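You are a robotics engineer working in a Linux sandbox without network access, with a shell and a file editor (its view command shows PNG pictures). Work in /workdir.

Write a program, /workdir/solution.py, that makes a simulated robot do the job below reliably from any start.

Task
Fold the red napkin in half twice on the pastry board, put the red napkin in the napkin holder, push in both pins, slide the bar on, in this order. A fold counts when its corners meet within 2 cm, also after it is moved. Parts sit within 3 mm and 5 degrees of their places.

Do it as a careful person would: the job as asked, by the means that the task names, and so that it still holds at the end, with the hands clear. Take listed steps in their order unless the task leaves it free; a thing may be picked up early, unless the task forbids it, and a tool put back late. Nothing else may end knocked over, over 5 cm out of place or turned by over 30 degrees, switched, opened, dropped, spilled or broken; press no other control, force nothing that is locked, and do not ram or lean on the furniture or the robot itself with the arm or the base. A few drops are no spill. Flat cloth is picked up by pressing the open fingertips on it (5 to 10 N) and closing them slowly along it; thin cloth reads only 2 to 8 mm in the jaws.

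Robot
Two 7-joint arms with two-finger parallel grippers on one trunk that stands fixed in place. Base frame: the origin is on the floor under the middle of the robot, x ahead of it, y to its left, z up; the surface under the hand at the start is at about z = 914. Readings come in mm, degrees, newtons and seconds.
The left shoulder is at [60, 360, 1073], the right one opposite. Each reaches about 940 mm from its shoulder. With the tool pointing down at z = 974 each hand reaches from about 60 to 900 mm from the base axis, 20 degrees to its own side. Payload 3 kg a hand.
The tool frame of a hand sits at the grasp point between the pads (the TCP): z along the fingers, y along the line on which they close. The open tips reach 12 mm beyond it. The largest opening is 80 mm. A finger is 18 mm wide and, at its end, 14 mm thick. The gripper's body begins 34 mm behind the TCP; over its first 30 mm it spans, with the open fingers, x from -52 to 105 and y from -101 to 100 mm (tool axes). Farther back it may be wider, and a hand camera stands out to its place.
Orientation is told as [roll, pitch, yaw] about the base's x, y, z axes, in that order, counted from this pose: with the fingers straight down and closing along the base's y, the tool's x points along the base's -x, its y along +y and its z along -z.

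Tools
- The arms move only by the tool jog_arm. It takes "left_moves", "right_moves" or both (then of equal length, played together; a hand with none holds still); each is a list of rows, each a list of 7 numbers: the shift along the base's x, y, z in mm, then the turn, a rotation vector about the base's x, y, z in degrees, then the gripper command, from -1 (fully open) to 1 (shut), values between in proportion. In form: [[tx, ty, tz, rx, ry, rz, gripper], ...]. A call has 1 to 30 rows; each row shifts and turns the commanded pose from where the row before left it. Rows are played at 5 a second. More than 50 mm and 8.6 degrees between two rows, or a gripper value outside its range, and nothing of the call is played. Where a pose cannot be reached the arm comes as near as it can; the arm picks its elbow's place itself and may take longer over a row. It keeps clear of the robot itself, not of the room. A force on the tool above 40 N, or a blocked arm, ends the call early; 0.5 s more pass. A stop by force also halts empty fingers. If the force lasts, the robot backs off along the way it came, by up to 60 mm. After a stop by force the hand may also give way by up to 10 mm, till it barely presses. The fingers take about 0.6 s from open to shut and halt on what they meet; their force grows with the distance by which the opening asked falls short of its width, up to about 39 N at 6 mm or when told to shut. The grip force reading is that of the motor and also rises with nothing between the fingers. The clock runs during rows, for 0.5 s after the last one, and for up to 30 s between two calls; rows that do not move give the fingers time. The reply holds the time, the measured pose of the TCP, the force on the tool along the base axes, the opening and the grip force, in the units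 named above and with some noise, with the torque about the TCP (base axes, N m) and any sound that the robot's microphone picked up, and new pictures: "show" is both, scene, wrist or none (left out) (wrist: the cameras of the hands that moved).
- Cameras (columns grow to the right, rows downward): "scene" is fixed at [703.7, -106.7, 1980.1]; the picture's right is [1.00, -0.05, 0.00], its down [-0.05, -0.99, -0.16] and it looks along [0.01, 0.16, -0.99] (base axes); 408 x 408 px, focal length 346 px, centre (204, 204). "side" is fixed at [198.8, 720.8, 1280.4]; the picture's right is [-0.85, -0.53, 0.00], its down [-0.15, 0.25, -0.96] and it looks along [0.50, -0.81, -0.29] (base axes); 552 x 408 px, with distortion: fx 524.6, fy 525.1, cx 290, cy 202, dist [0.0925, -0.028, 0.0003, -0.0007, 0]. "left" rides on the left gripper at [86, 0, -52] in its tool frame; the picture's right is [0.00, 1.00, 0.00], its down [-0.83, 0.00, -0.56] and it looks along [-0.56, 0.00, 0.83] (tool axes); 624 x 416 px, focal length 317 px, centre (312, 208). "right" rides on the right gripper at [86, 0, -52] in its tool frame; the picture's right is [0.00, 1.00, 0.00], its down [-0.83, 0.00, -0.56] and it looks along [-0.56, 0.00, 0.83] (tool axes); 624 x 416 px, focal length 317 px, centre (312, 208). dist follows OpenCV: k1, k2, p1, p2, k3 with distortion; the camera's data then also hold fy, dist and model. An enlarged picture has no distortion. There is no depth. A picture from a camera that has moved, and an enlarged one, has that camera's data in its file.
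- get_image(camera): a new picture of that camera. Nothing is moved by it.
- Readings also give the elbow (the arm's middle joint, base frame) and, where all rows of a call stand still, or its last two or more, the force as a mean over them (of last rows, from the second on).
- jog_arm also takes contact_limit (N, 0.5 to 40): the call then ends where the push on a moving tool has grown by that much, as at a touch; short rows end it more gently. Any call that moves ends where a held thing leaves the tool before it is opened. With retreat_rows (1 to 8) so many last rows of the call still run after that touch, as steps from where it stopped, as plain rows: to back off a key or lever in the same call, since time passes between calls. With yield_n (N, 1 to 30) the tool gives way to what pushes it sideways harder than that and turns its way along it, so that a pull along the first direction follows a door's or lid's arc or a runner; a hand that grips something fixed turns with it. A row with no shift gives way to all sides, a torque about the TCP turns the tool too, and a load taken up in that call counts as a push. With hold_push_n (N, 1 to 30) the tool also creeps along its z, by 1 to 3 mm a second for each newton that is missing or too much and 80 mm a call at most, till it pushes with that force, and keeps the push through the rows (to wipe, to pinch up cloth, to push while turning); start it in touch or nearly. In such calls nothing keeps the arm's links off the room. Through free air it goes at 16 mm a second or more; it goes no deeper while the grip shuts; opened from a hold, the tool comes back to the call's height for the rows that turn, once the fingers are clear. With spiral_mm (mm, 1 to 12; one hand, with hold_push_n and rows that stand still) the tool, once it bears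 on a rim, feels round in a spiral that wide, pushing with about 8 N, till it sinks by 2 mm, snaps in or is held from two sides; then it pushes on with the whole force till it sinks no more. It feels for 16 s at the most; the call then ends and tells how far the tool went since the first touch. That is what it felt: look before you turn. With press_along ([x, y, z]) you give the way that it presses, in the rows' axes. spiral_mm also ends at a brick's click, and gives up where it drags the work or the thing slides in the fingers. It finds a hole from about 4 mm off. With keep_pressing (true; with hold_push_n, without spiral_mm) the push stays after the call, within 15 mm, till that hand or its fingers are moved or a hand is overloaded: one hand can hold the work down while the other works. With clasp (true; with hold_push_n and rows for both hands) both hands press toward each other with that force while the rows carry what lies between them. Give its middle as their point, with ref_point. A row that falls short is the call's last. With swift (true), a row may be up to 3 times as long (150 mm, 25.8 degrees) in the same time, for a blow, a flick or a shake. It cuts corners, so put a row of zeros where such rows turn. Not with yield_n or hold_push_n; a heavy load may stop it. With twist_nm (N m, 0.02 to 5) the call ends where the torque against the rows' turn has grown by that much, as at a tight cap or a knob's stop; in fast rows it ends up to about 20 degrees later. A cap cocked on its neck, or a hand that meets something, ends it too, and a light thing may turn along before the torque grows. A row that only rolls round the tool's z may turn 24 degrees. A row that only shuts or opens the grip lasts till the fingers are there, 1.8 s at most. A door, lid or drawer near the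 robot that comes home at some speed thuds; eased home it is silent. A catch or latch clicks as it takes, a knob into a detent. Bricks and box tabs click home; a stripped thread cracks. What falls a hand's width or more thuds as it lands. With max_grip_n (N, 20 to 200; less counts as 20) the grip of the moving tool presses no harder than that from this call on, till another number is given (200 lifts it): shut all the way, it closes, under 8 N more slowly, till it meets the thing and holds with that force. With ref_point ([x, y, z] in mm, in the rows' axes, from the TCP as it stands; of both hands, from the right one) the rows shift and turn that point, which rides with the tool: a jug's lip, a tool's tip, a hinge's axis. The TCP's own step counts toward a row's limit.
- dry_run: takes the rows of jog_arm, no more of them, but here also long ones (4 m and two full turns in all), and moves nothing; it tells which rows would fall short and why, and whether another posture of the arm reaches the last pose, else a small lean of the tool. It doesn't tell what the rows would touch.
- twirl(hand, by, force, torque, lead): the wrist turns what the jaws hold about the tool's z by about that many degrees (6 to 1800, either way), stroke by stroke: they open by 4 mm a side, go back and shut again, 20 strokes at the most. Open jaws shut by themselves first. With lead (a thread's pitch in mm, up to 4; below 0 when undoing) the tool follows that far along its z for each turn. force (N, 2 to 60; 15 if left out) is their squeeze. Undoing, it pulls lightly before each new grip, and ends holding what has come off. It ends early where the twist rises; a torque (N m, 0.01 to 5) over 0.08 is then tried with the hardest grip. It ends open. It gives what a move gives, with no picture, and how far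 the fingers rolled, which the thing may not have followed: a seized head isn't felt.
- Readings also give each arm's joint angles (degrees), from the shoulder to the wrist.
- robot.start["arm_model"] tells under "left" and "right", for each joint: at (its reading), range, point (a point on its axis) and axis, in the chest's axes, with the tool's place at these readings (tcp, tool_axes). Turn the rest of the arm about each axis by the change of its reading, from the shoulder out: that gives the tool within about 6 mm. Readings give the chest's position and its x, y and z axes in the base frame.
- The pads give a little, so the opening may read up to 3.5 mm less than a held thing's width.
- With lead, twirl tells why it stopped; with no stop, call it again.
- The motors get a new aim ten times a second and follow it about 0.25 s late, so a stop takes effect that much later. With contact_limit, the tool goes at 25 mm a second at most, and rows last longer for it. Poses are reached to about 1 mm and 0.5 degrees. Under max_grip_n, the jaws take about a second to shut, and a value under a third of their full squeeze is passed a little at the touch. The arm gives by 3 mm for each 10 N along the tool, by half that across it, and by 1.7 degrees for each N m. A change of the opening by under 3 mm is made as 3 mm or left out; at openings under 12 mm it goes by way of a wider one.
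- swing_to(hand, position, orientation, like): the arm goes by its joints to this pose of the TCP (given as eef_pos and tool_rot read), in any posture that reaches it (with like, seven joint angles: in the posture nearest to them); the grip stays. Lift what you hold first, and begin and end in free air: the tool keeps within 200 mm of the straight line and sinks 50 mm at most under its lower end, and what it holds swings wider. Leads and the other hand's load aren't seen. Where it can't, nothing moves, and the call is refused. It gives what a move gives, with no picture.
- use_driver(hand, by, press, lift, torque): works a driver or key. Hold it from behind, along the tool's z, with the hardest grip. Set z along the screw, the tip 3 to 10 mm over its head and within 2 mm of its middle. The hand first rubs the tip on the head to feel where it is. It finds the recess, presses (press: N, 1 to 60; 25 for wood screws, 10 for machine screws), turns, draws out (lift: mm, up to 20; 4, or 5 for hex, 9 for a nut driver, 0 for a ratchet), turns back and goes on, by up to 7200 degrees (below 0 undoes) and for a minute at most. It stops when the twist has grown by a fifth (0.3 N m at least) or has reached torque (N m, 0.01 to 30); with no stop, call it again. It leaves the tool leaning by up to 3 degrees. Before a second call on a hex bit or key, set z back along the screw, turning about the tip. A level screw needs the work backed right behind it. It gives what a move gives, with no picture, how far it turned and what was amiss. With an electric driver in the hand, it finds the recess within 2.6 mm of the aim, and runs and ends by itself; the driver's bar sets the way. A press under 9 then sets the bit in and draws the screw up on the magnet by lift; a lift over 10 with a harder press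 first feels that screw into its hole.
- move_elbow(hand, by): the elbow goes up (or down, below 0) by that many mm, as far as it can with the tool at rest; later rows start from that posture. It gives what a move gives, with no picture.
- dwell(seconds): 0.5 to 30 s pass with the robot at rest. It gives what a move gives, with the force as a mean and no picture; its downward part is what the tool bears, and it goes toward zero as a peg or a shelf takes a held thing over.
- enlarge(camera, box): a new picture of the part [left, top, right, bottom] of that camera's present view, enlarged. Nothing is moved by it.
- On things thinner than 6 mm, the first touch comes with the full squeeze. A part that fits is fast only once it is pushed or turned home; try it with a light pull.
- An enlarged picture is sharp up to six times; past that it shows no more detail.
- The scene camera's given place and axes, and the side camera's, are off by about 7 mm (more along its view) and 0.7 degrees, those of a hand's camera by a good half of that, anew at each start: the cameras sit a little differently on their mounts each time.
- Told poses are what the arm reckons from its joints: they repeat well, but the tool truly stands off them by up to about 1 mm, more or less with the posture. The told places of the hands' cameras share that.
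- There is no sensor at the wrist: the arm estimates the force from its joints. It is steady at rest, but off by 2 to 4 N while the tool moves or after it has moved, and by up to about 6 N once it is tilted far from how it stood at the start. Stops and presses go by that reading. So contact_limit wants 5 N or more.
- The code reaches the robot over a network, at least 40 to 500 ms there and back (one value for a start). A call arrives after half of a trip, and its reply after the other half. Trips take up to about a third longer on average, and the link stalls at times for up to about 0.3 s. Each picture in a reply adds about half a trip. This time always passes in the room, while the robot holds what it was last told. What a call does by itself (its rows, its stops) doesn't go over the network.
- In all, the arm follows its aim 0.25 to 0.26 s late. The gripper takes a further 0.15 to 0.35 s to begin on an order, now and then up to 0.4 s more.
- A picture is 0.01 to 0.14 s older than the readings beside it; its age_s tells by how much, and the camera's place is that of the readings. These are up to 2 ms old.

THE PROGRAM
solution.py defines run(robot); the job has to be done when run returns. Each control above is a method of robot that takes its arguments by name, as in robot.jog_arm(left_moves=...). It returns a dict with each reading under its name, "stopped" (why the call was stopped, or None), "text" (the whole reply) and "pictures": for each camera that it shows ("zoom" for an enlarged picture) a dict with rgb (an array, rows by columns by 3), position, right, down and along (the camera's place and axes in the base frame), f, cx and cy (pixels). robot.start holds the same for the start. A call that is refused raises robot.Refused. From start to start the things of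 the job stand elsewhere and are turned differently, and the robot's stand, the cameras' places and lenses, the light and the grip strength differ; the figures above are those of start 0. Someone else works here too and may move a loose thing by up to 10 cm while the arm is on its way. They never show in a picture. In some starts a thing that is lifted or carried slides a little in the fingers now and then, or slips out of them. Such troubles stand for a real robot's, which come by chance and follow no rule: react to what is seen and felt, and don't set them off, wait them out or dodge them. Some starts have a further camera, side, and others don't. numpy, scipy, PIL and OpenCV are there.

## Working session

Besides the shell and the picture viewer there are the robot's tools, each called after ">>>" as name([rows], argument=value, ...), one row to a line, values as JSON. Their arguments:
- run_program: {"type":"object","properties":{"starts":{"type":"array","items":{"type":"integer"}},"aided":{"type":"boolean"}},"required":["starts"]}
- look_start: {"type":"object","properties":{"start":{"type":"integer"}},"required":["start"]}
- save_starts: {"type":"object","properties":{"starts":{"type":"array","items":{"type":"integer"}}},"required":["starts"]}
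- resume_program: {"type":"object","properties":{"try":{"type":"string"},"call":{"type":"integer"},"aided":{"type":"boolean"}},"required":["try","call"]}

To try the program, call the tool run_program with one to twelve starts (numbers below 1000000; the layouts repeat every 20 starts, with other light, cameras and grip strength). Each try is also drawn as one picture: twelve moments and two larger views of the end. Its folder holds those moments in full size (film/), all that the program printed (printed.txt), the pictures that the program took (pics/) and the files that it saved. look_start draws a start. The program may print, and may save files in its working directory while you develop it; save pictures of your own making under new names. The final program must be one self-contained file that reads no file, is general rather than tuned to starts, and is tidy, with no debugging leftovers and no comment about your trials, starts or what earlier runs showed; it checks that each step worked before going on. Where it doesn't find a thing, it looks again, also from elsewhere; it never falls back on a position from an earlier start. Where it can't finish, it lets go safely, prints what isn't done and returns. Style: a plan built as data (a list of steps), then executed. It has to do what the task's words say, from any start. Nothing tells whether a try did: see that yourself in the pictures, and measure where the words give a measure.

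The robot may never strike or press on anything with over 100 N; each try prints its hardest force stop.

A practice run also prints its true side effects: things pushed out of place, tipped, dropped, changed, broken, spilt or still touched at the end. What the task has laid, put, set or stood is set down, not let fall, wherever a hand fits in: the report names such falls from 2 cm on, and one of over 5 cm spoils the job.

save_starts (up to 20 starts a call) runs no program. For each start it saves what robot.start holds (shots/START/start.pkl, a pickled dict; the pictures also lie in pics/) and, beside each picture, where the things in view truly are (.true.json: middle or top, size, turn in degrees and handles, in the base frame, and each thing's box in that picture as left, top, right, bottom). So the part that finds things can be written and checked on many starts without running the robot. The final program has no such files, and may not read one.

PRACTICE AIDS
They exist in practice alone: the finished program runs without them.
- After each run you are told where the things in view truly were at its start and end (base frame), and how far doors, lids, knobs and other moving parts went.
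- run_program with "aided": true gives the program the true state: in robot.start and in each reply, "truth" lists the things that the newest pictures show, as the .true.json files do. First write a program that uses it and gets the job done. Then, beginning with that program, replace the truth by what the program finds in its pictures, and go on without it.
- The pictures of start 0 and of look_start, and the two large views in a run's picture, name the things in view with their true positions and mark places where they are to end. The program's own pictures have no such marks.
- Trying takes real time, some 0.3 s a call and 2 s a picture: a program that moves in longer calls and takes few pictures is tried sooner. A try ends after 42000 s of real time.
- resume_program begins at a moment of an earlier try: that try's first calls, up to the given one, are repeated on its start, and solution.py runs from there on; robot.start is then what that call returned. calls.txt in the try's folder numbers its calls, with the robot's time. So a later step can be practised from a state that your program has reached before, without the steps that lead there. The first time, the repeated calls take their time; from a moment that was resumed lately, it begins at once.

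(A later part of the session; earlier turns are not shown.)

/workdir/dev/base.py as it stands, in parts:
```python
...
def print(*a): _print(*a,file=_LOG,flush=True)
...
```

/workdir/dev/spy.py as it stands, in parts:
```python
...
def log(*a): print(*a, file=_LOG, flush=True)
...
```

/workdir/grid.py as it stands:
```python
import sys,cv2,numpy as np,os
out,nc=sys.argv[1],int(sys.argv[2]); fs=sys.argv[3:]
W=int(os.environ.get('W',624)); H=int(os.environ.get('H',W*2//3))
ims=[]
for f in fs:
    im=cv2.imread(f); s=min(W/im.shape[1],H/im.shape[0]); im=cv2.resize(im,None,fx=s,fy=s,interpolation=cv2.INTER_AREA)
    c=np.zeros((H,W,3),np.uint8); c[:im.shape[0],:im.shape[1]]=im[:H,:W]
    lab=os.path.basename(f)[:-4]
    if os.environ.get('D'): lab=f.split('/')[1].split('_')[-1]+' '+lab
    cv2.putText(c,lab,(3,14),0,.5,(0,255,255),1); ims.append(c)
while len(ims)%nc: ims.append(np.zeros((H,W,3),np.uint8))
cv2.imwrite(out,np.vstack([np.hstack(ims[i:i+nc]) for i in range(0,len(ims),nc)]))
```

```bash
cd /workdir && cat src/5_parts.py; cat dev/spy.py; cat dev/vary1.py dev/vary0.py
```

```text
# ---------------------------------------------------------------- the pins and the bar

CARRY = COUNTER + 34    # the height at which a part's underside clears what lies on the counter
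OVER_PINS = HOLDER_TOP + PIN_SHOWING[HOLDER_TOP] + 10
PIN_HOLD = 45           # from a pin's foot to the TCP
PIN_SAG = 22            # how far a pin can slide down and still be held
BAR_HOLD = 15           # from the bar's underside to the TCP
BAR_MEAN = (BAR_WIDTH + BAR_HEIGHT) / 2     # a bar that reads narrower lies on its side
SEARCH_SPOTS = [(700, 350), (620, 450), (790, 430), (600, 290), (790, 250), (690, 530),
                (680, 120), (680, -80), (660, -260), (660, -420), (830, 60), (830, -200)]


def relay(job):
    """A spot on the board that both hands reach."""
    return job.board.point(70 - BOARD_SIZE / 2)


def socket(job, end):
    return at(job.holder.point(end * PIN_SPACING / 2), HOLDER_TOP)


def ground(job, p):
    """About how high a thing lies at a point."""
    if job.holder.margin(p) > -20:
        return (HOLDER_FLOOR + HOLDER_TOP) / 2
    return BOARD_TOP if job.board.margin(p) > 0 else COUNTER


def search(job, height, finder):
    """Hold the nearer hand over one spot after another till finder(job, hand) gives something."""
    spots = SEARCH_SPOTS
    if job.last_seen is not None:
        look_at_board(job)
        spots = [job.last_seen, *sorted(spots, key=lambda spot: norm(spot - job.last_seen[:2]))]
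    for z, spot in itertools.product((height, height - 35), spots):
        hand, p = LEFT if spot[1] > 0 else RIGHT, at(spot, z)
        job.arms.opening[hand] = 80
        with suppress(Failed):
            job.arms.move({hand: (p, reaching(hand, p + 40 * X, -90 * SIDE[hand])),
                           OTHER[hand]: aside(OTHER[hand])})
            return hand, finder(job, hand)
    raise Lost("the part is nowhere to be seen")


def nearest(points, p, within, name):
    best = min(points, key=lambda q: norm((q - p)[:2]), default=None)
    if best is None or norm((best - p)[:2]) > within:
        raise Failed(f"{name} is not where it should be")
    return best


def exact_socket(view, guess):
    return nearest(find_rings([view], Rect(guess, 0, 40, 40), 0.2), guess, 8, "the socket")


def lower(job, hand, z, limit=7, step=2):
    """Go down toward a height till something is met. Gives the height that is reached."""
    arms = job.arms
    arms.attempt({hand: (at(arms.aim[hand][0], z), None)}, step, contact_limit=limit)
    return arms.pos(hand)[2]


def check_width(job, hand, width):
    if abs(job.arms.gap(hand) - width) > 3.5:
        raise Failed(f"the part is not in the {hand} hand")


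def take(job, hand, width, z):
    """Shut the fingers on a part and lift it."""
    job.arms.jaws([hand], 0)
    check_width(job, hand, width)
    job.arms.move({hand: (at(job.arms.aim[hand][0], z), None)}, step=12)


def let_go(job, hand, rise):
    job.arms.jaws([hand], max(32, job.arms.gap(hand) + 10))
    job.arms.shift({hand: rise * Z}, step=20)


def set_on_board(job, hand, yaw=-90):
    """Set the held part down at the relay spot, by feel."""
    arms, spot, width = job.arms, relay(job), job.arms.gap(hand)
    arms.move({hand: (at(spot, arms.aim[hand][0][2]), tool(job.board.yaw + yaw * SIDE[hand]))}, 30)
    check_width(job, hand, width)
    lower(job, hand, COUNTER + TIP - 4, limit=8)
    job.last_seen = spot
    let_go(job, hand, 45)


def grip_pin(job, hand, foot):
    """Home in on an upright pin, take it by its top and lift it clear."""
    arms, top = job.arms, foot[2] + PIN_SHOWING[foot[2]]
    arms.opening[hand] = 32
    for _ in range(4):
        arms.move({hand: (at(foot, top + 32), tool(-90 * SIDE[hand]))})
        guess, foot = foot, nearest(upright_pins(job.view(hand), foot[2]), foot, 150, "the pin")
        if norm(foot - guess) < 8:
            break
    arms.move({hand: (at(foot, top + 17), None)}, step=20)
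    arms.settle([hand])
    z = top - PIN_LENGTH + PIN_HOLD
    if lower(job, hand, z, limit=10, step=5) > z + 4:
        raise Failed("the fingers do not get round the pin")
    take(job, hand, 2 * PIN_RADIUS, BLOCK_TOP + PIN_SAG + PIN_HOLD)


def look_for_pin(job, hand):
    """A pin that is not yet in the holder. Seen from above, an upright one has no length.

    It takes two views, since in a single one a lying pin can pass for an upright one.
    """
    views = []
    for by in (-35, 70):
        job.arms.shift({hand: by * X})
        views.append(job.view(hand))
    feet = [p for ground in (BOARD_TOP, BLOCK_TOP)
            for p, q in itertools.product(*[upright_pins(view, ground) for view in views])
            if norm(p - q) < 7 and (job.board.margin(p) > 0) == (ground == BOARD_TOP)
            and min(norm(p - socket(job, end)) for end in (-1, 1)) > 20]
    if feet:
        return Rect(min(feet, key=lambda p: norm(p - relay(job))), 0)
    return lying_pin(*views)


def reach_down(job, hand, spot, axes, opening):
    """Bring the open fingertips down beside a lying pin. Tells whether they got low enough."""
    arms, drop = job.arms, tip_drop(axes, opening)
    arms.opening[hand] = opening
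    arms.move({hand: (spot + 75 * Z, axes)})
    arms.move({hand: (spot + (drop + 26) * Z, None)}, step=20)
    arms.settle([hand])
    tips = lower(job, hand, spot[2] + drop - 12) - drop
    arms.move({hand: (arms.pos(hand) + 0.7 * Z, None)})
    return tips < spot[2] + 2


def bring_lying_pin(job, hand, pin):
    """Take a lying pin to the board, by its sides or its ends, as things beside it allow."""
    grips = [(pin.point(along), 0, 2 * PIN_RADIUS) for along in (0, 18, -18)]
    grips += [(pin.point(0, beside), -90, PIN_LENGTH) for beside in (0, 7, -7)]
    for spot, by, width in grips:
        yaw = wrap(pin.yaw + by + 90, 180) - 90 * SIDE[hand]
        if reach_down(job, hand, spot, reaching(hand, spot, yaw), width + 12):
            take(job, hand, width, CARRY + TIP)
            return set_on_board(job, hand, by)
    raise Failed("the fingers do not get down to the pin")


def stand_up_pin(job, hand, pin):
    """Take a lying pin by one end and swing the hand till the pin stands near the board's edge."""
    arms, side, lean = job.arms, SIDE[hand], 12
    yaw = wrap(pin.yaw + 110 * side, 180) - 110 * side
    if not reach_down(job, hand, pin.centre - 22 * toward(yaw), tool(yaw, lean), 28):
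        raise Failed("the fingers do not get down to the pin")
    take(job, hand, 2 * PIN_RADIUS, BOARD_TOP + 30)
    spot = job.board.point(25 - BOARD_SIZE / 2, 40 * side)
    arms.move({hand: (spot + 30 * Z, tool(180, lean))})
    arms.move({hand: (spot + 58 * Z, tool(180, lean - 45))})
    arms.move({hand: (spot + 62 * Z, tool(180, lean - 90))})
    arms.settle([hand])
    lower(job, hand, BOARD_TOP + 38, limit=6, step=1)
    arms.jaws([hand], 32)
    job.last_seen = spot
    arms.move({hand: (spot + vec(-25, 0, 56), spot + vec(-25, 0, 120), None)}, step=15)
    arms.move({hand: (spot + 130 * Z, tool(180))})
    arms.move({hand: (spot + 130 * Z, tool(-90 * side))})


def fetch_pin(job):
    """Stand a pin on the board, out of the block or from wherever it has fallen."""
    for _ in range(5):
        hand, pin = search(job, 1080, look_for_pin)
        job.last_seen = pin.centre
        handy = job.board.margin(pin.centre) > 25 and norm(pin.centre - relay(job)) < 65
        if not pin.length:
            if not handy:
                grip_pin(job, hand, pin.centre)
                set_on_board(job, hand)
            return
        (stand_up_pin if handy else bring_lying_pin)(job, hand, pin)
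    raise Failed("the pin does not stay upright")


def insert_pin(job, end):
    """The right hand takes the pin from the board and feeds it into a socket."""
    arms, rim, goal = job.arms, HOLDER_TOP + PIN_HOLD, socket(job, end)
    arms.move({LEFT: aside(LEFT), RIGHT: (at(relay(job) - 100 * Y, 1040), tool(90))})
    grip_pin(job, RIGHT, at(job.last_seen, BOARD_TOP))
    for _ in range(3):
        arms.move({RIGHT: (at(goal, rim + 28), None)}, step=30)
        view, guess = job.view(RIGHT), goal
        rings = find_rings([view], Rect(guess, 0, 240, 240), 1.0)
        goal = exact_socket(view, nearest(rings, guess, 112, "the socket"))
        if norm(goal - guess) < 8:
            break
    arms.move({RIGHT: (at(goal, rim + PIN_SAG), None)}, step=15)
    arms.settle([RIGHT])
    check_width(job, RIGHT, 2 * PIN_RADIUS)
    if lower(job, RIGHT, rim - SOCKET_DEPTH + 2) > rim - 5:
        arms.feel_in(RIGHT)
    if arms.pos(RIGHT)[2] > rim - 1.2:
        raise Failed("the pin does not enter its socket")
    let_go(job, RIGHT, 45)


def pin_stands(job, end):
    """Whether a pin stands in the near (-1) or the far socket."""
    feet = upright_pins(look_for_holder(job), HOLDER_TOP)
    return any(norm(foot - socket(job, end)) < 10 for foot in feet)


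def push_pin_home(job, end):
    """Press on the pin's head with shut fingers; their height tells whether it is home."""
    arms, head = job.arms, socket(job, end) + PIN_SHOWING[HOLDER_TOP] * Z
    arms.opening[RIGHT] = 0
    arms.move({RIGHT: (head + (TIP + 20) * Z, tool(90))})
    proud = lower(job, RIGHT, head[2] + TIP - 12, limit=26, step=3) - TIP - head[2]
    arms.shift({RIGHT: 40 * Z})
    if not -5 < proud < 2:
        raise Failed(f"the pin's head is {proud:.0f} mm from its place")


def grip_bar(job, hand, bar, yaw, places=(0,)):
    """Lift the bar at the first place along it where the fingers get round it. Gives the place."""
    arms, z = job.arms, bar.centre[2] + BAR_HOLD
    arms.opening[hand] = 32
    for along in places:
        arms.move({hand: (bar.point(along, 0, 60), tool(yaw))})
        arms.move({hand: (bar.point(along, 0, 38), None)})
        arms.settle([hand])
        if lower(job, hand, z, limit=10, step=5) < z + 5:
            by_the_pins = job.holder.margin(bar.centre) > -60
            take(job, hand, BAR_MEAN, BAR_HOLD + (OVER_PINS if by_the_pins else CARRY))
            return along
        arms.move({hand: (bar.point(along, 0, 60), None)})
    raise Failed("the fingers do not get round the bar")


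def look_for_bar(job, hand):
    """The bar, if it is in view, as a second look from close by shows it."""
    bar = find_bar(job.view(hand), partial(ground, job))
    for _ in range(3):
        across = wrap(bar.yaw + 90 + 45 * SIDE[hand], 180) - 45 * SIDE[hand]
        p = bar.centre - 30 * toward(across) + 125 * Z
        job.arms.move({hand: (p, reaching(hand, p, across))})
        guess, bar = bar, find_bar(job.view(hand), partial(ground, job), bar.centre)
        if norm(bar.centre - guess.centre) < 15:
            return bar
    raise Failed("the bar is not where it seemed to be")


def tip_bar_over(job, hand):
    """Tilt a bar that lies on its side at the relay spot, then nudge it over in a loose grip."""
    arms, board = job.arms, job.board
    edge = relay(job) - BAR_HEIGHT / 2 * board.u
    hold = BAR_HEIGHT / 2 * board.u + (BAR_WIDTH + 3) * Z
    arms.move({hand: (edge + hold, None)}, step=12)
    arms.jaws([hand], 0)
    check_width(job, hand, BAR_HEIGHT)
    tilts = [turn(-angle * board.w) for angle in (14, 28)]
    arms.move({hand: (*[edge + tilt @ hold for tilt in tilts], tilts[-1] @ arms.aim[hand][1])})
    arms.opening[hand] = BAR_HEIGHT
    arms.attempt({hand: (arms.aim[hand][0] - 24 * board.u, None)}, step=2, open_to=28)
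    arms.shift({hand: 30 * Z - 25 * board.u}, step=6)


def fetch_bar(job):
    """Lay the bar across the board, with its middle at the relay spot and its holes upright."""
    for _ in range(4):
        hand, bar = search(job, 1120, look_for_bar)
        yaw = wrap(bar.yaw + 60 * SIDE[hand], 180) - 60 * SIDE[hand]
        place = grip_bar(job, hand, bar, yaw, (0, 25, -25, 45, -45))
        flat = job.arms.gap(hand) > BAR_MEAN
        set_on_board(job, hand)
        if not flat:
            tip_bar_over(job, hand)
        elif place == 0:
            return
    raise Failed("the bar stays on its side")


def slide_bar_on(job):
    """The right hand takes the bar from the board and lowers it over both pins.

    Bar and pins are each seen a quarter turn before the hand's pose at them, so that what is
    left of the camera's error cancels.
    """
    arms, spot, home, above = job.arms, relay(job), HOLDER_TOP + BAR_HOLD, OVER_PINS + BAR_HOLD
    arms.opening[RIGHT] = 32
    arms.move({LEFT: aside(LEFT), RIGHT: (at(spot - 120 * Y, 1040), tool(50))})
    arms.move({RIGHT: (spot + vec(-35, 0, BAR_HEIGHT + 68), tool(0))})
    bar = bar_on_board(job.view(RIGHT), spot)
    grip_bar(job, RIGHT, bar, wrap(bar.yaw - 90, 180) + 90)
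    way = [(190, arms.aim[RIGHT][0][2]), (140, above), (-40, above)]
    arms.move({RIGHT: (*[at(job.holder.point(0, y), z) for y, z in way],
                       tool(job.holder.yaw + 90))}, step=30)
    view = job.view(RIGHT)
    job.holder = find_holder([view])
    near, far = [exact_socket(view, socket(job, end)) for end in (-1, 1)]
    arms.move({RIGHT: (at((near + far) / 2, above - 2), tool(heading(far - near) + 180))})
    arms.settle([RIGHT])
    check_width(job, RIGHT, BAR_WIDTH)
    if lower(job, RIGHT, home - 4, limit=9) > home + 4:
        arms.feel_in(RIGHT)
    if arms.pos(RIGHT)[2] > home + 12:
        raise Failed("the bar does not slide down the pins")
    let_go(job, RIGHT, 60)


def bar_is_on(job):
    job.arms.opening[RIGHT] = 80
    job.arms.move({RIGHT: (at(job.holder.point(0, -30), 1095), tool(90)), LEFT: aside(LEFT)})
    view = job.view(RIGHT)
    face = Rect(at(job.holder.centre, HOLDER_TOP + BAR_HEIGHT), job.holder.yaw, BAR_LENGTH,
                BAR_WIDTH)
    return bar_likeness(view, face) > 2


def stand_clear(job):
    job.arms.opening.update(dict.fromkeys(HANDS, 80))
    job.arms.move({h: aside(h) for h in HANDS})




# ======== practice harness
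import time, pickle, traceback, sys
np.set_printoptions(precision=1, suppress=True, linewidth=250)
_LOG = open("log.txt", "w")
def log(*a): print(*a, file=_LOG, flush=True)
def _s(v): return ','.join(f"{x:.1f}".rstrip('0').rstrip('.') for x in v)
def _r(r): return None if r is None else f"[{_s(r.centre[:2])} yaw {r.yaw:.1f} {r.length:.0f}x{r.width:.0f}]"
class Spy:
    def __init__(s, r):
        s.r = r; s.Refused = r.Refused; s.n = 0; s.tag = 'x'; s.seen = {}; s.start = r.start
        if 'left_eef_pos' not in s.start: s.start = r.dwell(seconds=.5)
        s.cams = r.start.get('pictures', {}); s.note(r.start)
        if 'scene' not in s.cams:
            try: s.cams = r.get_image(camera='side')['pictures']
            except Exception: s.cams = r.get_image(camera='scene')['pictures']
    def note(s, L):
        T = {}
        for t in L.get('truth') or []:
            n = t['name']
            if n == 'red napkin': T[n] = ' '.join(_s(c) for c in t['own_corners']) + f" top {t['top_z']} open {t['lies_open']}"; s.nap = t
            elif n in ('brass pin', 'weight bar', 'pin block', 'bottle stopper'): T[n] = T.get(n, '') + f"{_s(t['centre'])} y{t['yaw']} t{t['tilt']}; "
            elif n in ('pastry board', 'napkin holder') and 'top' in t: T[n] = f"{_s(t['top'])} y{t['yaw']}"
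        for n, v in T.items():
            if s.seen.get(n) != v: log('      T', n, v)
        s.seen.update(T)
    def get_image(s, **k):
        s.n += 1; L = s.last = s.r.get_image(**k); s.note(L); return L
    def __getattr__(s, name):
        def call(**k):
            s.n += 1; t = time.time(); L = getattr(s.r, name)(**k)
            hs = [h for h in HANDS if h + '_moves' in k] or HANDS
            if 'left_eef_pos' in L:
                log(f"  #{s.n} t={L['t']:.1f}/{time.time()-t:.0f}", *[f"| {h[0]} {_s(L[h+'_eef_pos'])} r{_s(np.round(L[h+'_tool_rot']))} F{_s(L[h+'_contact_force'])} g{L[h+'_finger_gap']}" for h in hs], {a: b for a, b in k.items() if 'moves' not in a} or '', L['stopped'] or '')
            for ln in L['text'].splitlines():
                if not ln.startswith(('t:', 'left_', 'right_', 'chest', 'left joints allow', 'right joints allow', 'stops so far', 'hardest press')): log('   >>', ln[:260])
            if s.tag in PROBE and hasattr(s, 'nap') and name == 'jog_arm' and (L['right_finger_gap'] < 20 or s.shut):
                s.get_image(camera='right'); O = np.array(s.nap['own_corners']); log('PROBE', L['right_finger_gap'], ' '.join(_s(c) for c in (O - O[2])))
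            s.shut = L.get('right_finger_gap', 80) < 20
            return L
        return call
    def shot(s, name, job, c=None, e=None):
        cam = 'side' if 'side' in s.cams else 'scene'
        if cam not in s.cams: return s.get_image(camera='scene')
        p = s.cams[cam]; zs = (920, 960) if c is None else (c[2] - e / 2, c[2] + e / 2); c = job.napkin.centre if c is None else c; e = e or max(job.napkin.length, job.napkin.width) / 2 + 25
        d = np.array([[c[0] + x, c[1] + y, z] for x in (-e, e) for y in (-e, e) for z in zs]) - p['position']; z = d @ p['along']
        uv = np.c_[p['cx'] + p['f'] * (d @ p['right']) / z, p['cy'] + p['f'] * (d @ p['down']) / z]; h, w = p['rgb'].shape[:2]
        box = [int(x) for x in (*np.clip(uv.min(0), 0, [w - 20, h - 20]), *np.clip(uv.max(0), 20, [w, h]))]
        s.n += 1; L = s.r.enlarge(camera=cam, box=box); s.note(L)
        cv2.imwrite(f's_{name}.png', L['pictures']['zoom']['rgb'][:, :, ::-1])
_view = Job.view
def _v(job, hand):
    v = _view(job, hand); s = job.robot; name = f"v{s.n:03d}_{s.tag}_{hand[0]}"; log('    view', name)
    cv2.imwrite(name + '.png', v.rgb[:, :, ::-1])
    pickle.dump(dict(args=(s.last['pictures'][hand], job.arms.pose(hand), job.arms.gap(hand), job.mount[hand], job.stone[hand]), truth=s.last.get('truth'), board=job.board and tuple(job.board), holder=job.holder and tuple(job.holder)), open(name + '.pkl', 'wb'))
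    return v
Job.view = _v
def _trace(name):
    f = globals()[name]
    def g(*a, **k):
        try: r = f(*a, **k)
        except Failed as e: log('    ?', name, 'FAILED', e); raise
        log('    =', name, _r(r) if isinstance(r, Rect) else np.round(r, 1).tolist() if r is not None else None); return r
    globals()[name] = g
for _n in TRACE: _trace(_n)
def _wrap(action):
    name = getattr(action, '__name__', None) or action.func.__name__
    def g(job):
        s = job.robot; s.tag = name; log('ACT', name); _save(job)
        try:
            r = action(job)
            if isinstance(r, (bool, np.bool_)): log('GOAL', name, r, _r(job.napkin))
            return r
        except Exception as e: log('FAIL', name, repr(e), '' if isinstance(e, Failed) else traceback.format_exc()); raise
        finally:
            if name in SHOTS and job.napkin is not None and hasattr(s, 'nap'):
                s.shot(name, job); O = np.array(s.nap['own_corners'])
                D = np.linalg.norm(O[:, None] - O, axis=2)
                log('RES', name, f"03 {_s(O[0]-O[3])} 12 {_s(O[1]-O[2])}" if D.max() > 100 else f"spread {D.max():.0f} " + ' '.join(_s(c) for c in (O - O[2])))
    return g
_carry = carry_out
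def _save(job):
    pickle.dump({k: (('R',) + tuple(v) if isinstance(v, Rect) else v) for k, v in vars(job).items() if k not in ('robot', 'arms', 'surveyed', 'views')}, open(f'state_{job.robot.n}.pkl', 'wb'))
def carry_out(job, step):
    log('STEP', step.name, 'call', job.robot.n)
    return _carry(job, step._replace(actions=[_wrap(a) for a in step.actions], goal=step.goal and _wrap(step.goal)))
_run = run
def run(robot):
    global PLAN
    B = [t['top'] for t in robot.start.get('truth') or [] if t['name'] == 'pastry board' and 'top' in t]
    key = int(np.argmin(np.linalg.norm(np.array([(809,14),(807,-32),(792,6),(743,17),(716,43),(730,24),(807,-38),(784,-22),(794,11),(714,13),(730,17),(736,26),(786,19),(763,-20),(817,-31),(754,20),(787,7),(742,14),(775,18),(768,18)]) - B[0][:2], axis=1))) if B else 0
    if "IDS" in globals(): key = min(IDS, key=lambda k: norm(np.array(IDS[k]) - robot.start["pictures"]["scene"]["position"]))
    t0 = time.time(); VARY(key)
    if STATE:
        init = Job.__init__
        def again(job, r):
            sts = [{k: Rect(*v[1:]) if isinstance(v, tuple) and v[0] == 'R' else v for k, v in pickle.loads(b).items()} for b in STATE]
            if len(sts) > 1:
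                r.get_image(camera='scene'); sts.sort(key=lambda q: norm(q['napkin'].centre[:2] - r.nap['centre'][:2]))
            init(job, r); vars(job).update(sts[0])
        Job.__init__ = again
    PLAN = globals().get('TEST') or PLAN[FIRST:LAST]
    _run(Spy(robot)); log('END real', round(time.time() - t0))
SHOTS=['fold_once','fold_again','carry_napkin','centre_napkin']
PROBE=[]
TRACE=['find_board','napkin_rect','find_holder','find_checks']
def VARY(key): pass
_held=check_held
def check_held(job,hands):
    p=np.mean([job.arms.pos(h) for h in hands],0); job.robot.shot(f'p{job.robot.n:03d}',job,at(p,(p[2]+930)/2),70*len(hands))
    O=np.array(job.robot.nap['own_corners']); log('HELD',job.robot.tag[0],[job.arms.gap(h) for h in hands],'03',_s(O[0]-O[3]),'12',_s(O[1]-O[2]),'32',_s(O[3]-O[2]),'z',_s(O[:,2]-926))
    _held(job,hands)
TRACE+=['survey_error','upright_pins','exact_socket','find_bar','bar_on_board','lying_pin']
def close(job,name,box=(192,260,432,416)):
    s=job.robot; s.n+=1; L=s.r.enlarge(camera='right',box=list(box)); s.note(L)
    im=L['pictures']['zoom']['rgb'][:,:,::-1].astype(float)
    cv2.imwrite(f'z{s.n:03d}_{name}.png',np.uint8(255*np.clip(im/np.percentile(im,99),0,1)**.6))
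SHOTS=[]
PROBE=[]
TRACE=['fit_mount','find_board','napkin_rect','agreement','find_holder','upright_pins','exact_socket','find_bar','bar_on_board','lying_pin','find_checks']
def VARY(key): pass
```

```bash
cd /workdir && grep -v "view\|>>" runs/063_start112/log.txt | sed -n 1,60p | cut -c1-260 | sed -n '/STEP fold the napkin in half call/,/RES fold_once/p'; grep -v "view\|>>" runs/063_start46/log.txt | cut -c1-260 | sed -n '/STEP fold the napkin in half call/,/RES fold_once/p'; D=1 W=390 python3 grid.py v/g.png 5 runs/063_start112/s_p0{25,27,29,31}.png runs/063_start112/s_fold_once.png runs/063_start46/s_p0{29,31,33,35}.png runs/063_start46/s_fold_once.png
```

```text
STEP fold the napkin in half call 12
ACT measures
  #13 t=20.3/15 | l 700,130.4,1129.7 r-0,0,-90 F-1.2,0.3,-0.7 g79.9 | r 700,-130,1130.7 r0,-0,90 F0.5,-2.5,0.2 g79.9  
    = find_board [786.1,19.5 yaw 2.1 350x350]
    = napkin_rect [733,41.9 yaw 0.7 286x284]
GOAL measures False [733,41.9 yaw 0.7 286x284]
ACT fold_once
  #16 t=24.0/7 | l 725.6,138.3,983.1 r0,-0,-90 F-0.5,-1.3,-0.6 g79.9 | r 732.2,-54.8,983 r0,0,91 F-0.1,-1.9,0 g79.9  
    = survey_error [0.5, 0.0, 0.0]
    = survey_error [-0.5, -0.0, -0.0]
  #19 t=26.2/3 | l 726.6,139,983.1 r0,-0,-90 F-0.4,-1.7,-0.5 g79.9 | r 732,-55,983.3 r0,0,91 F-0.4,-1.9,0.2 g79.9  
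  #20 t=27.7/4 | l 726.6,138.9,983.1 r0,-0,-89 F-0.2,-1.3,-0.8 g44.0 | r 730.9,-54.8,983 r0,0,91 F0.1,-2.2,0 g44.0  
  #21 t=28.9/4 | l 726.2,138.4,944.1 r0,-0,-89 F-0.5,-1.1,0.9 g44.0 | r 731.5,-54.4,944 r0,0,91 F0.3,-1.9,0 g44.0  
  #22 t=30.3/10 | l 726.2,138.8,938.5 r0,-0,-89 F-0.9,-0.4,6.1 g44.0 | r 732.2,-54.5,939.5 r0,-0,91 F-1.3,-2.1,7.3 g44.0  
  #23 t=31.4/12 | l 726.3,138.8,938.5 r0,-0,-89 F-1.6,0,7.9 g44.0  
  #24 t=37.4/92 | l 727,138.3,938.7 r0,0,-89 F-0.7,-0.7,7.6 g6.7 | r 732,-54.2,939.5 r-0,-0,91 F0.4,-1.2,6.8 g1.9  
  #25 t=39.4/27 | l 726.2,138.7,954.8 r-0,0,-89 F-0.2,-1.5,-1.2 g1.9 | r 730.7,-54.6,955.6 r0,-0,91 F0.7,-1.5,0.3 g1.9  
      T red napkin 596,188,925 603,-107,925 859,-109,927 859,189,927 top 957.0 open 0.88
HELD f [1.9, 1.9] 03 -263,-1,-2 12 -256,2,-2 32 0,298,0 z -1,-1,1,1
  #27 t=43.4/40 | l 800.1,128.9,1079.4 r12,0,-88 F-2.2,0.1,-0.1 g1.9 | r 808.5,-73.4,1081.1 r-12,0,92 F-0.8,-1.1,0 g1.9  
      T red napkin 775,166,927 814,-117,934 824,-128,938 839,166,927 top 1082.0 open 0.14
HELD f [1.9, 1.9] 03 -64,0,0 12 -10,11,-4 32 15,294,-11 z 1,8,12,1
  #29 t=46.3/27 | l 734.5,126.9,1053.2 r4,0,-88 F-0.5,-1.1,1.6 g1.9 | r 741.9,-75.9,1055 r-4,0,92 F1.4,-1.5,0.8 g1.9  
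      T red napkin 771,168,927 783,-127,927 795,-129,927 806,168,927 top 1056.0 open 0.24
HELD f [1.9, 1.9] 03 -35,0,0 12 -12,2,0 32 11,297,0 z 1,1,1,1
  #31 t=50.4/46 | l 626.1,122.9,947.8 r12,-0,-88 F-0.7,0.2,4.1 g1.9 | r 633.2,-79.2,947.2 r-12,0,92 F0.1,-1.5,-0.5 g1.9  
      T red napkin 737,168,927 767,-124,927 770,-126,927 768,169,927 top 949.0 open 0.49
HELD f [1.9, 1.9] 03 -31,-1,0 12 -3,2,0 32 -2,295,0 z 1,1,1,1
  #33 t=52.7/19 | l 624.6,123,945.5 r12,-0,-88 F-2.1,-0.6,-0.1 g50.0 | r 633.3,-79.2,947.1 r-12,0,92 F0,-1.4,-0.4 g50.3  
  #34 t=54.5/4 | l 613.2,122.6,995.7 r12,-0,-88 F-0.7,-0.3,0.5 g50.0 | r 621.2,-80.5,996.6 r-12,0,92 F-0.3,-2.1,0.6 g50.3  
      T red napkin 737,168,927 767,-124,927 770,-126,927 768,168,927 top 943.0 open 0.51
RES fold_once 03 -31,0,0 12 -3,2,0
STEP fold the napkin in half call 12
ACT measures
  #13 t=20.4/19 | l 700.5,130.8,1131.1 r0,0,-90 F-0.5,0.6,-1.4 g80.0 | r 699.6,-130.1,1130.4 r0,-0,90 F-1.1,-1,-0.2 g80.0  
  #16 t=23.6/7 | l 739.4,170.3,1230.5 r0,0,-90 F1.2,1.8,-0.9 g80.0 | r 739.3,-169.8,1230.3 r0,-0,90 F0,-0.6,0.6 g80.0  
    = find_board [807.3,-38 yaw -0.2 350x350]
    = napkin_rect [726.9,-9.4 yaw 0.7 288x286]
GOAL measures False [726.9,-9.4 yaw 0.7 288x286]
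ACT fold_once
  #19 t=27.2/7 | l 720.5,88.3,982.9 r0,0,-89 F1.1,0.3,-1.2 g80.0 | r 724.2,-106.9,983 r-0,0,90 F-0.2,-1.1,-0.6 g80.0  
    = survey_error [-0.5, -0.0, -0.0]
    = survey_error [-0.5, -0.0, -0.0]
  #22 t=28.9/3 | l 720.2,88.3,982.9 r0,0,-89 F1.2,0.2,-1.1 g80.0 | r 724,-106.5,983.5 r-0,0,90 F0.7,-0.9,-0.4 g80.0  
  #23 t=30.1/3 | l 720.2,88.4,982.9 r0,0,-89 F1.2,0.3,-1.1 g44.0 | r 723.9,-106.9,983.3 r-0,0,90 F0.8,0.5,0.1 g44.0  
  #24 t=31.2/4 | l 719.6,88.6,943.4 r0,0,-89 F0.5,0.1,0.3 g44.0 | r 723.8,-106.4,944.3 r-0,0,90 F0.2,-0.3,1.1 g44.0  
  #25 t=32.5/10 | l 720.1,88.5,939.3 r0,0,-89 F0.9,0.9,5.7 g44.0 | r 724,-106.3,939.5 r-0,0,90 F-1,-1.2,5 g44.0  
  #26 t=33.4/9 | l 720.1,88.5,939.3 r0,0,-89 F1.1,0.7,5.7 g44.0 | r 724.1,-106.3,939.5 r-0,0,90 F-2.3,-2,8.7 g44.2  
  #27 t=34.2/9 | l 720.2,88.5,939.3 r0,0,-89 F0,1.3,7.6 g44.0  
  #28 t=40.1/97 | l 720.1,87.8,939.4 r0,-0,-89 F-0.6,1.4,6.7 g5.5 | r 724.5,-106.4,939.4 r-0,-0,91 F-0.4,-0.4,8.8 g2.5  
  #29 t=41.9/29 | l 719.3,89,954.2 r0,-0,-89 F1.4,-0.1,-2.3 g1.8 | r 723.6,-107.2,954.2 r-0,-0,91 F0.2,-0.7,-1.5 g2.0  
      T red napkin 591,138,915 599,-158,915 854,-157,927 852,141,927 top 956.0 open 0.88
HELD f [1.8, 2.0] 03 -261,-3,-12 12 -255,-1,-12 32 -2,298,0 z -11,-11,1,1
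  #31 t=45.7/40 | l 811.8,71.9,1080.5 r12,0,-90 F1.3,-0.4,-2.2 g1.8 | r 811.2,-132.4,1080.5 r-12,0,90 F0.2,-0.8,-0.6 g2.0  
      T red napkin 792,112,927 815,-174,934 825,-184,937 848,111,927 top 1082.0 open 0.12
HELD f [1.8, 2.0] 03 -56,1,0 12 -10,10,-3 32 23,295,-10 z 1,8,11,1
  #33 t=48.0/25 | l 746.4,71.9,1053.3 r4,0,-90 F1.9,2.2,-1.4 g1.8 | r 745.9,-132.6,1054.5 r-4,0,90 F0,-0.6,-1.2 g2.0  
      T red napkin 781,110,927 775,-183,927 794,-185,927 817,109,927 top 1056.0 open 0.24
HELD f [1.8, 2.0] 03 -36,1,0 12 -19,2,0 32 23,294,0 z 1,1,1,1
  #35 t=52.5/53 | l 637.3,70.7,948.7 r12,-0,-90 F1.2,-0.1,2.2 g1.8 | r 637.4,-131.3,946.2 r-12,0,90 F-0.6,-0.4,0 g2.0  
      T red napkin 749,112,927 767,-180,927 773,-180,927 779,113,931 top 947.0 open 0.5
HELD f [1.8, 2.0] 03 -30,-1,-4 12 -6,0,0 32 6,293,4 z 1,1,1,5
  #37 t=54.3/15 | l 637.1,71.7,945.7 r12,-0,-90 F0.8,-1.1,-0.4 g50.5 | r 637.4,-131.3,946.4 r-12,0,90 F-0.5,-0.3,-0.4 g50.0  
  #38 t=55.9/4 | l 625.4,71.3,995.8 r12,-0,-90 F1,1.2,-1 g50.5 | r 625.5,-131.6,996.1 r-12,0,90 F-0.3,0.5,-1.2 g50.0  
      T red napkin 749,112,927 767,-180,927 773,-180,927 780,112,930 top 945.0 open 0.52
RES fold_once 03 -31,0,-3 12 -6,0,0
```

View /workdir/v/g.png

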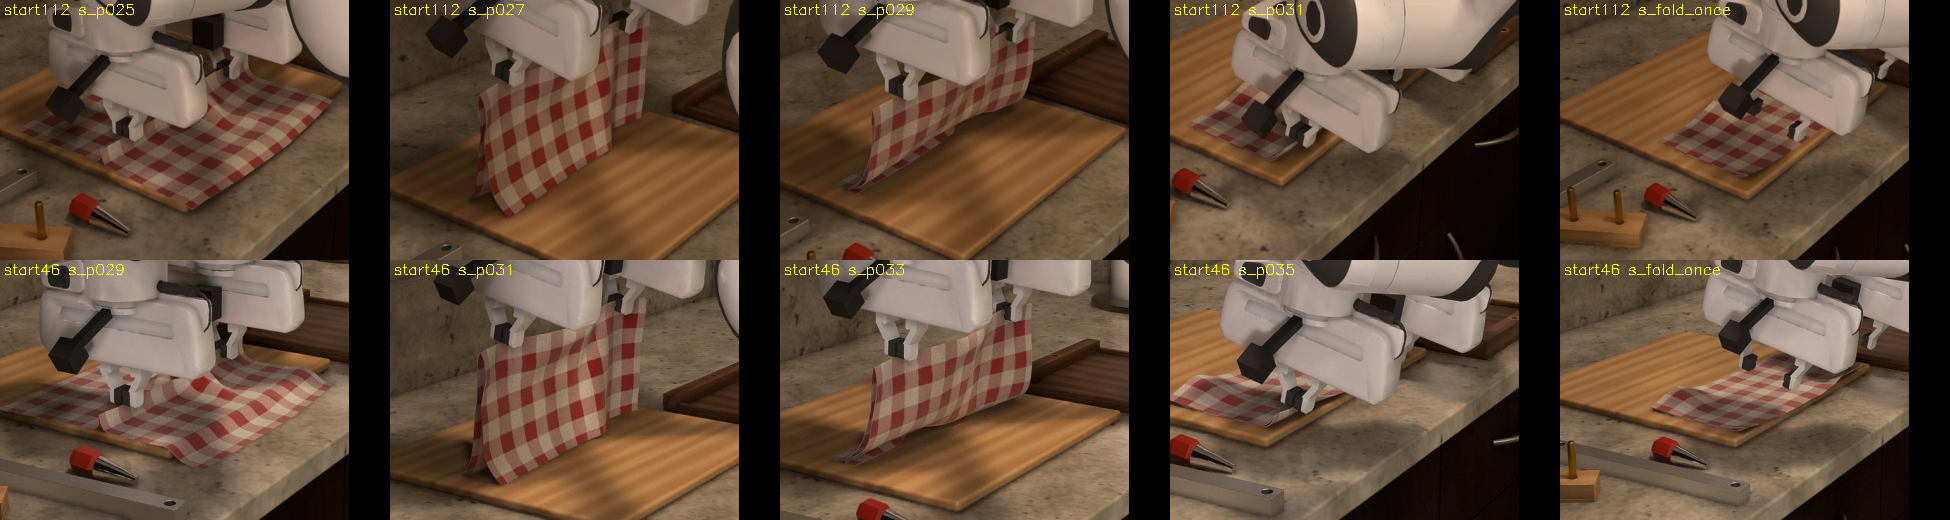

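```bash
cd /workdir && cat > dev/g4.py <<'E'
import re,glob,sys
for d in sorted(sum([glob.glob(a) for a in sys.argv[1:]],[])):
    try: t=open(d+'/log.txt').read()
    except: continue
    if 'ACT fold_once' not in t or 'RES fold_once' not in t: continue
    s=t[t.index('ACT fold_once'):t.index('RES fold_once')+60]
    L=[l for l in s.splitlines() if l.startswith('  #')]
    g=[re.findall(r' g([\d.]+)',l) for l in L]
    k=next((i for i,x in enumerate(g) if len(x)==2 and float(x[0])<15),None)
    if k is None: continue
    F=re.findall(r'F[-\d.]+,[-\d.]+,([-\d.]+)',L[k]); 
    H=[l for l in s.splitlines() if l.startswith('HELD')]
    print(d[5:],g[k-1][0],g[k],F,H[1][H[1].index('['):] if len(H)>1 else '', '|',s[s.index('RES fold_once')+14:].splitlines()[0])
E
python3 dev/g4.py 'runs/05[7-9]*' 'runs/06*' 'runs/04[5-9]*' | cut -c1-170
```

```text
057_start105 37.4 ['2.0', '2.1'] ['6.3', '8.7'] [2.0, 2.1] 03 -2,1,-2 12 -5,5,0 32 12,296,1 z 7,8,8,9 | 03 -4,1,0 12 -4,3,0
057_start106 38.4 ['2.0', '2.0'] ['7.1', '7.3'] [2.0, 2.0] 03 -8,1,0 12 -17,6,-1 32 4,295,-3 z 6,8,9,6 | 03 -4,1,0 12 -4,1,0
057_start21 38.2 ['2.0', '2.0'] ['6.9', '9.9'] [2.0, 2.0] 03 -9,-2,-1 12 -4,4,0 32 -18,296,0 z 6,7,7,7 | 03 -3,1,0 12 -4,3,0
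057_start26 37.8 ['2.0', '2.0'] ['8.2', '8.6'] [2.0, 2.0] 03 -3,1,0 12 -14,5,-1 32 -8,295,-1 z 7,7,8,7 | 03 -3,0,0 12 -4,2,0
057_start27 38.2 ['1.9', '1.9'] ['7.1', '8.4'] [1.9, 1.9] 03 -38,4,10 12 -2,5,0 32 18,295,18 z 35,7,7,25 | 03 -35,17,0 12 1,18,0
057_start33 38.6 ['2.0', '2.0'] ['5.6', '7.1'] [2.0, 2.0] 03 -2,0,0 12 -7,5,-1 32 -25,295,-1 z 7,7,8,7 | 03 -3,1,0 12 -5,2,0
057_start35 38.5 ['2.1', '2.1'] ['8.1', '8.1'] [2.1, 2.1] 03 -5,0,0 12 -11,6,-1 32 -6,295,0 z 7,6,7,7 | 03 -3,2,0 12 -4,2,0
057_start42 37.6 ['2.0', '2.0'] ['8.5', '7.3'] [2.0, 2.0] 03 -4,0,0 12 -16,5,-1 32 0,296,-2 z 7,8,9,7 | 03 -3,1,0 12 -5,1,0
057_start48 37.8 ['2.1', '2.1'] ['7.3', '8.3'] [2.1, 2.1] 03 -4,0,-1 12 -7,4,0 32 -10,296,2 z 8,7,7,9 | 03 -3,1,0 12 -4,3,0
057_start50 37.5 ['1.8', '1.9'] ['6.9', '5.5'] [1.8, 1.9] 03 -14,-3,-2 12 -18,5,-1 32 -13,295,0 z 5,6,7,7 | 03 -2,1,0 12 -3,3,0
057_start54 37.4 ['2.0', '1.8'] ['7.7', '9.6'] [2.0, 1.8] 03 -17,-1,-2 12 -29,4,-3 32 -13,294,-1 z 7,7,10,9 | 03 -4,1,-1 12 -4,2,0
057_start67 37.8 ['2.0', '2.0'] ['6', '6.7'] [2.0, 2.0] 03 -5,1,-1 12 -9,6,0 32 13,296,1 z 8,8,8,9 | 03 -3,1,0 12 -4,3,0
058_start105 33.7 ['1.7', '8.3'] ['6.8', '8.5'] [1.6, 8.3] 03 -7,12,15 12 0,9,-1 32 20,293,0 z 23,7,8,8 | 03 -37,17,0 12 -6,17,0
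058_start106 34.4 ['0.0', '1.6'] ['7.6', '6.8']  | 03 -292,13,-12 12 -252,13,-12
058_start107 20.0 ['0.3', '1.6'] ['5.5', '6.5']  | 03 -260,-10,0 12 -285,-10,0
058_start26 30.8 ['1.5', '1.8'] ['6.1', '6.8'] [1.5, 1.5] 03 -20,14,2 12 -12,40,-28 32 23,295,-21 z 10,1,29,8 | 03 -16,14,0 12 -27,35,0
058_start27 34.2 ['1.6', '0.0'] ['9', '4.5']  | 03 -267,-5,0 12 -290,-4,0
058_start42 31.0 ['0.0', '0.0'] ['7.5', '6.3']  | 03 -286,-21,-3 12 -290,-21,0
058_start46 20.0 ['6.5', '0.0'] ['8.5', '6.6']  | 03 -258,-16,-12 12 -256,-17,-11
058_start54 19.6 ['3.4', '0.0'] ['13.2', '17.1']  | 03 -260,-27,-12 12 -261,-28,-2
058_start6 34.4 ['1.7', '1.6'] ['10.3', '7.1'] [1.7, 1.6] 03 -5,20,-1 12 -18,19,-26 32 9,296,-18 z 8,1,27,9 | 03 0,16,-1 12 -5,17,0
058_start66 30.9 ['1.4', '1.7'] ['6.9', '8.5'] [1.4, 1.7] 03 -6,14,3 12 -11,46,-22 32 15,296,-16 z 10,1,23,7 | 03 -16,13,0 12 -18,36,-6
058_start67 20.0 ['0.0', '1.3'] ['4.6', '7.2']  | 03 -256,-7,0 12 -288,-7,0
058_start7 31.0 ['7.8', '7.8'] ['9.3', '8.5']  | 03 -51,34,3 12 -29,50,-16
059_start105 46.1 ['2.3', '2.0'] ['6.4', '8.7'] [2.1, 2.0] 03 -3,1,0 12 -6,5,-1 32 10,296,-2 z 7,8,9,7 | 03 -2,1,-1 12 -3,3,0
059_start106 52.0 ['1.6', '1.6'] ['6.6', '7.2'] [1.6, 1.6] 03 -47,4,-22 12 -43,4,-23 32 2,296,-1 z 1,1,24,23 | 03 -3,2,-2 12 -4,4,-2
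059_start107 52.1 ['1.9', '1.9'] ['5.4', '8.1'] [1.9, 1.9] 03 -37,2,22 12 -48,12,21 32 14,298,0 z 23,22,1,1 | 03 -33,4,0 12 -35,6,0
059_start26 46.0 ['2.0', '2.0'] ['8.5', '7'] [2.0, 2.0] 03 -13,-4,-2 12 -17,7,-1 32 -3,295,2 z 7,6,7,9 | 03 -4,2,0 12 -4,2,0
059_start27 46.1 ['7.0', '1.9'] ['7.2', '7.9'] [1.8, 1.8] 03 -1,2,1 12 -6,7,-1 32 16,296,0 z 10,8,9,9 | 03 -9,4,0 12 -3,5,0
059_start42 52.1 ['2.0', '4.6'] ['6.7', '6.9']  | 03 -235,-7,1 12 -264,-8,0
059_start46 52.0 ['6.0', '2.0'] ['4.7', '5.8'] [1.8, 2.0] 03 -25,4,-23 12 -29,2,-23 32 -12,295,0 z 1,1,24,24 | 03 -2,1,-2 12 -7,3,-2
059_start54 46.1 ['2.0', '2.0'] ['6.4', '10.8'] [2.0, 2.0] 03 -5,0,-2 12 -9,4,-1 32 -10,295,-1 z 6,8,9,8 | 03 -3,0,-1 12 -5,2,0
059_start6 52.1 ['5.9', '6.8'] ['8.9', '4.8'] [1.8, 1.7] 03 -1,-2,0 12 -36,1,0 32 -17,295,0 z 1,1,1,1 | 03 -2,0,-1 12 -3,2,0
059_start66 46.2 ['2.0', '1.7'] ['7.8', '8.3'] [1.7, 1.7] 03 -6,2,-1 12 -10,3,-1 32 1,295,0 z 8,8,9,9 | 03 -3,1,0 12 -4,2,0
059_start67 46.0 ['2.0', '1.8'] ['5.1', '7.2'] [2.0, 1.8] 03 -15,11,22 12 -9,14,-3 32 11,295,0 z 31,6,9,9 | 03 -24,12,3 12 1,14,0
059_start7 51.9 ['3.5', '1.7'] ['8.1', '7'] [1.7, 1.7] 03 -42,3,21 12 -46,13,21 32 18,297,0 z 22,22,1,1 | 03 -33,4,0 12 -35,5,0
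063_start105 44.1 ['2.0', '3.5'] ['8.4', '9.5'] [2.0, 1.8] 03 -1,1,-2 12 -8,7,-2 32 10,296,-1 z 7,8,10,9 | 03 -3,0,0 12 -4,2,0
063_start107 44.0 ['1.9', '1.9'] ['6.4', '8.6'] [1.9, 1.9] 03 -5,1,-2 12 -11,5,-1 32 15,295,1 z 8,8,9,10 | 03 -3,1,0 12 -4,2,0
063_start112 44.0 ['6.7', '1.9'] ['7.6', '6.8'] [1.9, 1.9] 03 -64,0,0 12 -10,11,-4 32 15,294,-11 z 1,8,12,1 | 03 -31,0,0 12 -3,2,0
063_start122 44.1 ['1.8', '2.1'] ['6.8', '5.8'] [1.8, 2.1] 03 -17,-2,-3 12 -10,5,0 32 10,295,1 z 6,8,8,9 | 03 -5,1,0 12 -4,2,0
063_start26 44.0 ['2.0', '2.0'] ['6.9', '7.6'] [2.0, 1.8] 03 -16,-2,-2 12 -16,6,-2 32 3,295,-1 z 6,7,9,8 | 03 -3,1,0 12 -5,2,0
063_start27 44.0 ['3.5', '1.8'] ['7.2', '7.9'] [1.8, 1.8] 03 -2,1,-2 12 -5,4,-1 32 15,295,1 z 8,8,9,10 | 03 -3,2,0 12 -4,3,0
063_start42 44.2 ['2.0', '4.3'] ['7.5', '7.2'] [1.7, 1.7] 03 -4,-1,-1 12 -12,6,-2 32 -5,296,-4 z 6,9,11,7 | 03 -4,1,0 12 -4,2,0
063_start46 44.0 ['5.5', '2.5'] ['6.7', '8.8'] [1.8, 2.0] 03 -56,1,0 12 -10,10,-3 32 23,295,-10 z 1,8,11,1 | 03 -31,0,-3 12 -6,0,0
063_start54 43.9 ['1.8', '1.8'] ['7.7', '6.3'] [1.8, 1.8] 03 -23,-2,-3 12 -31,5,-2 32 -10,296,1 z 7,7,9,10 | 03 -3,1,-1 12 -4,2,0
063_start6 44.1 ['1.9', '5.8'] ['9.6', '4.2'] [1.9, 1.8] 03 -32,-5,-5 12 -20,4,0 32 17,294,10 z 6,1,1,11 | 03 -4,1,0 12 -2,3,0
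063_start67 44.0 ['2.0', '2.2'] ['4.9', '7.3'] [2.0, 2.0] 03 -6,0,-2 12 -7,6,-1 32 17,296,1 z 7,7,8,9 | 03 -3,1,0 12 -4,3,0
063_start7 44.1 ['1.7', '1.7'] ['10.6', '7.4'] [1.7, 1.7] 03 -13,0,-2 12 -14,10,-2 32 14,296,-2 z 6,8,10,8 | 03 -3,1,0 12 -5,2,0
```

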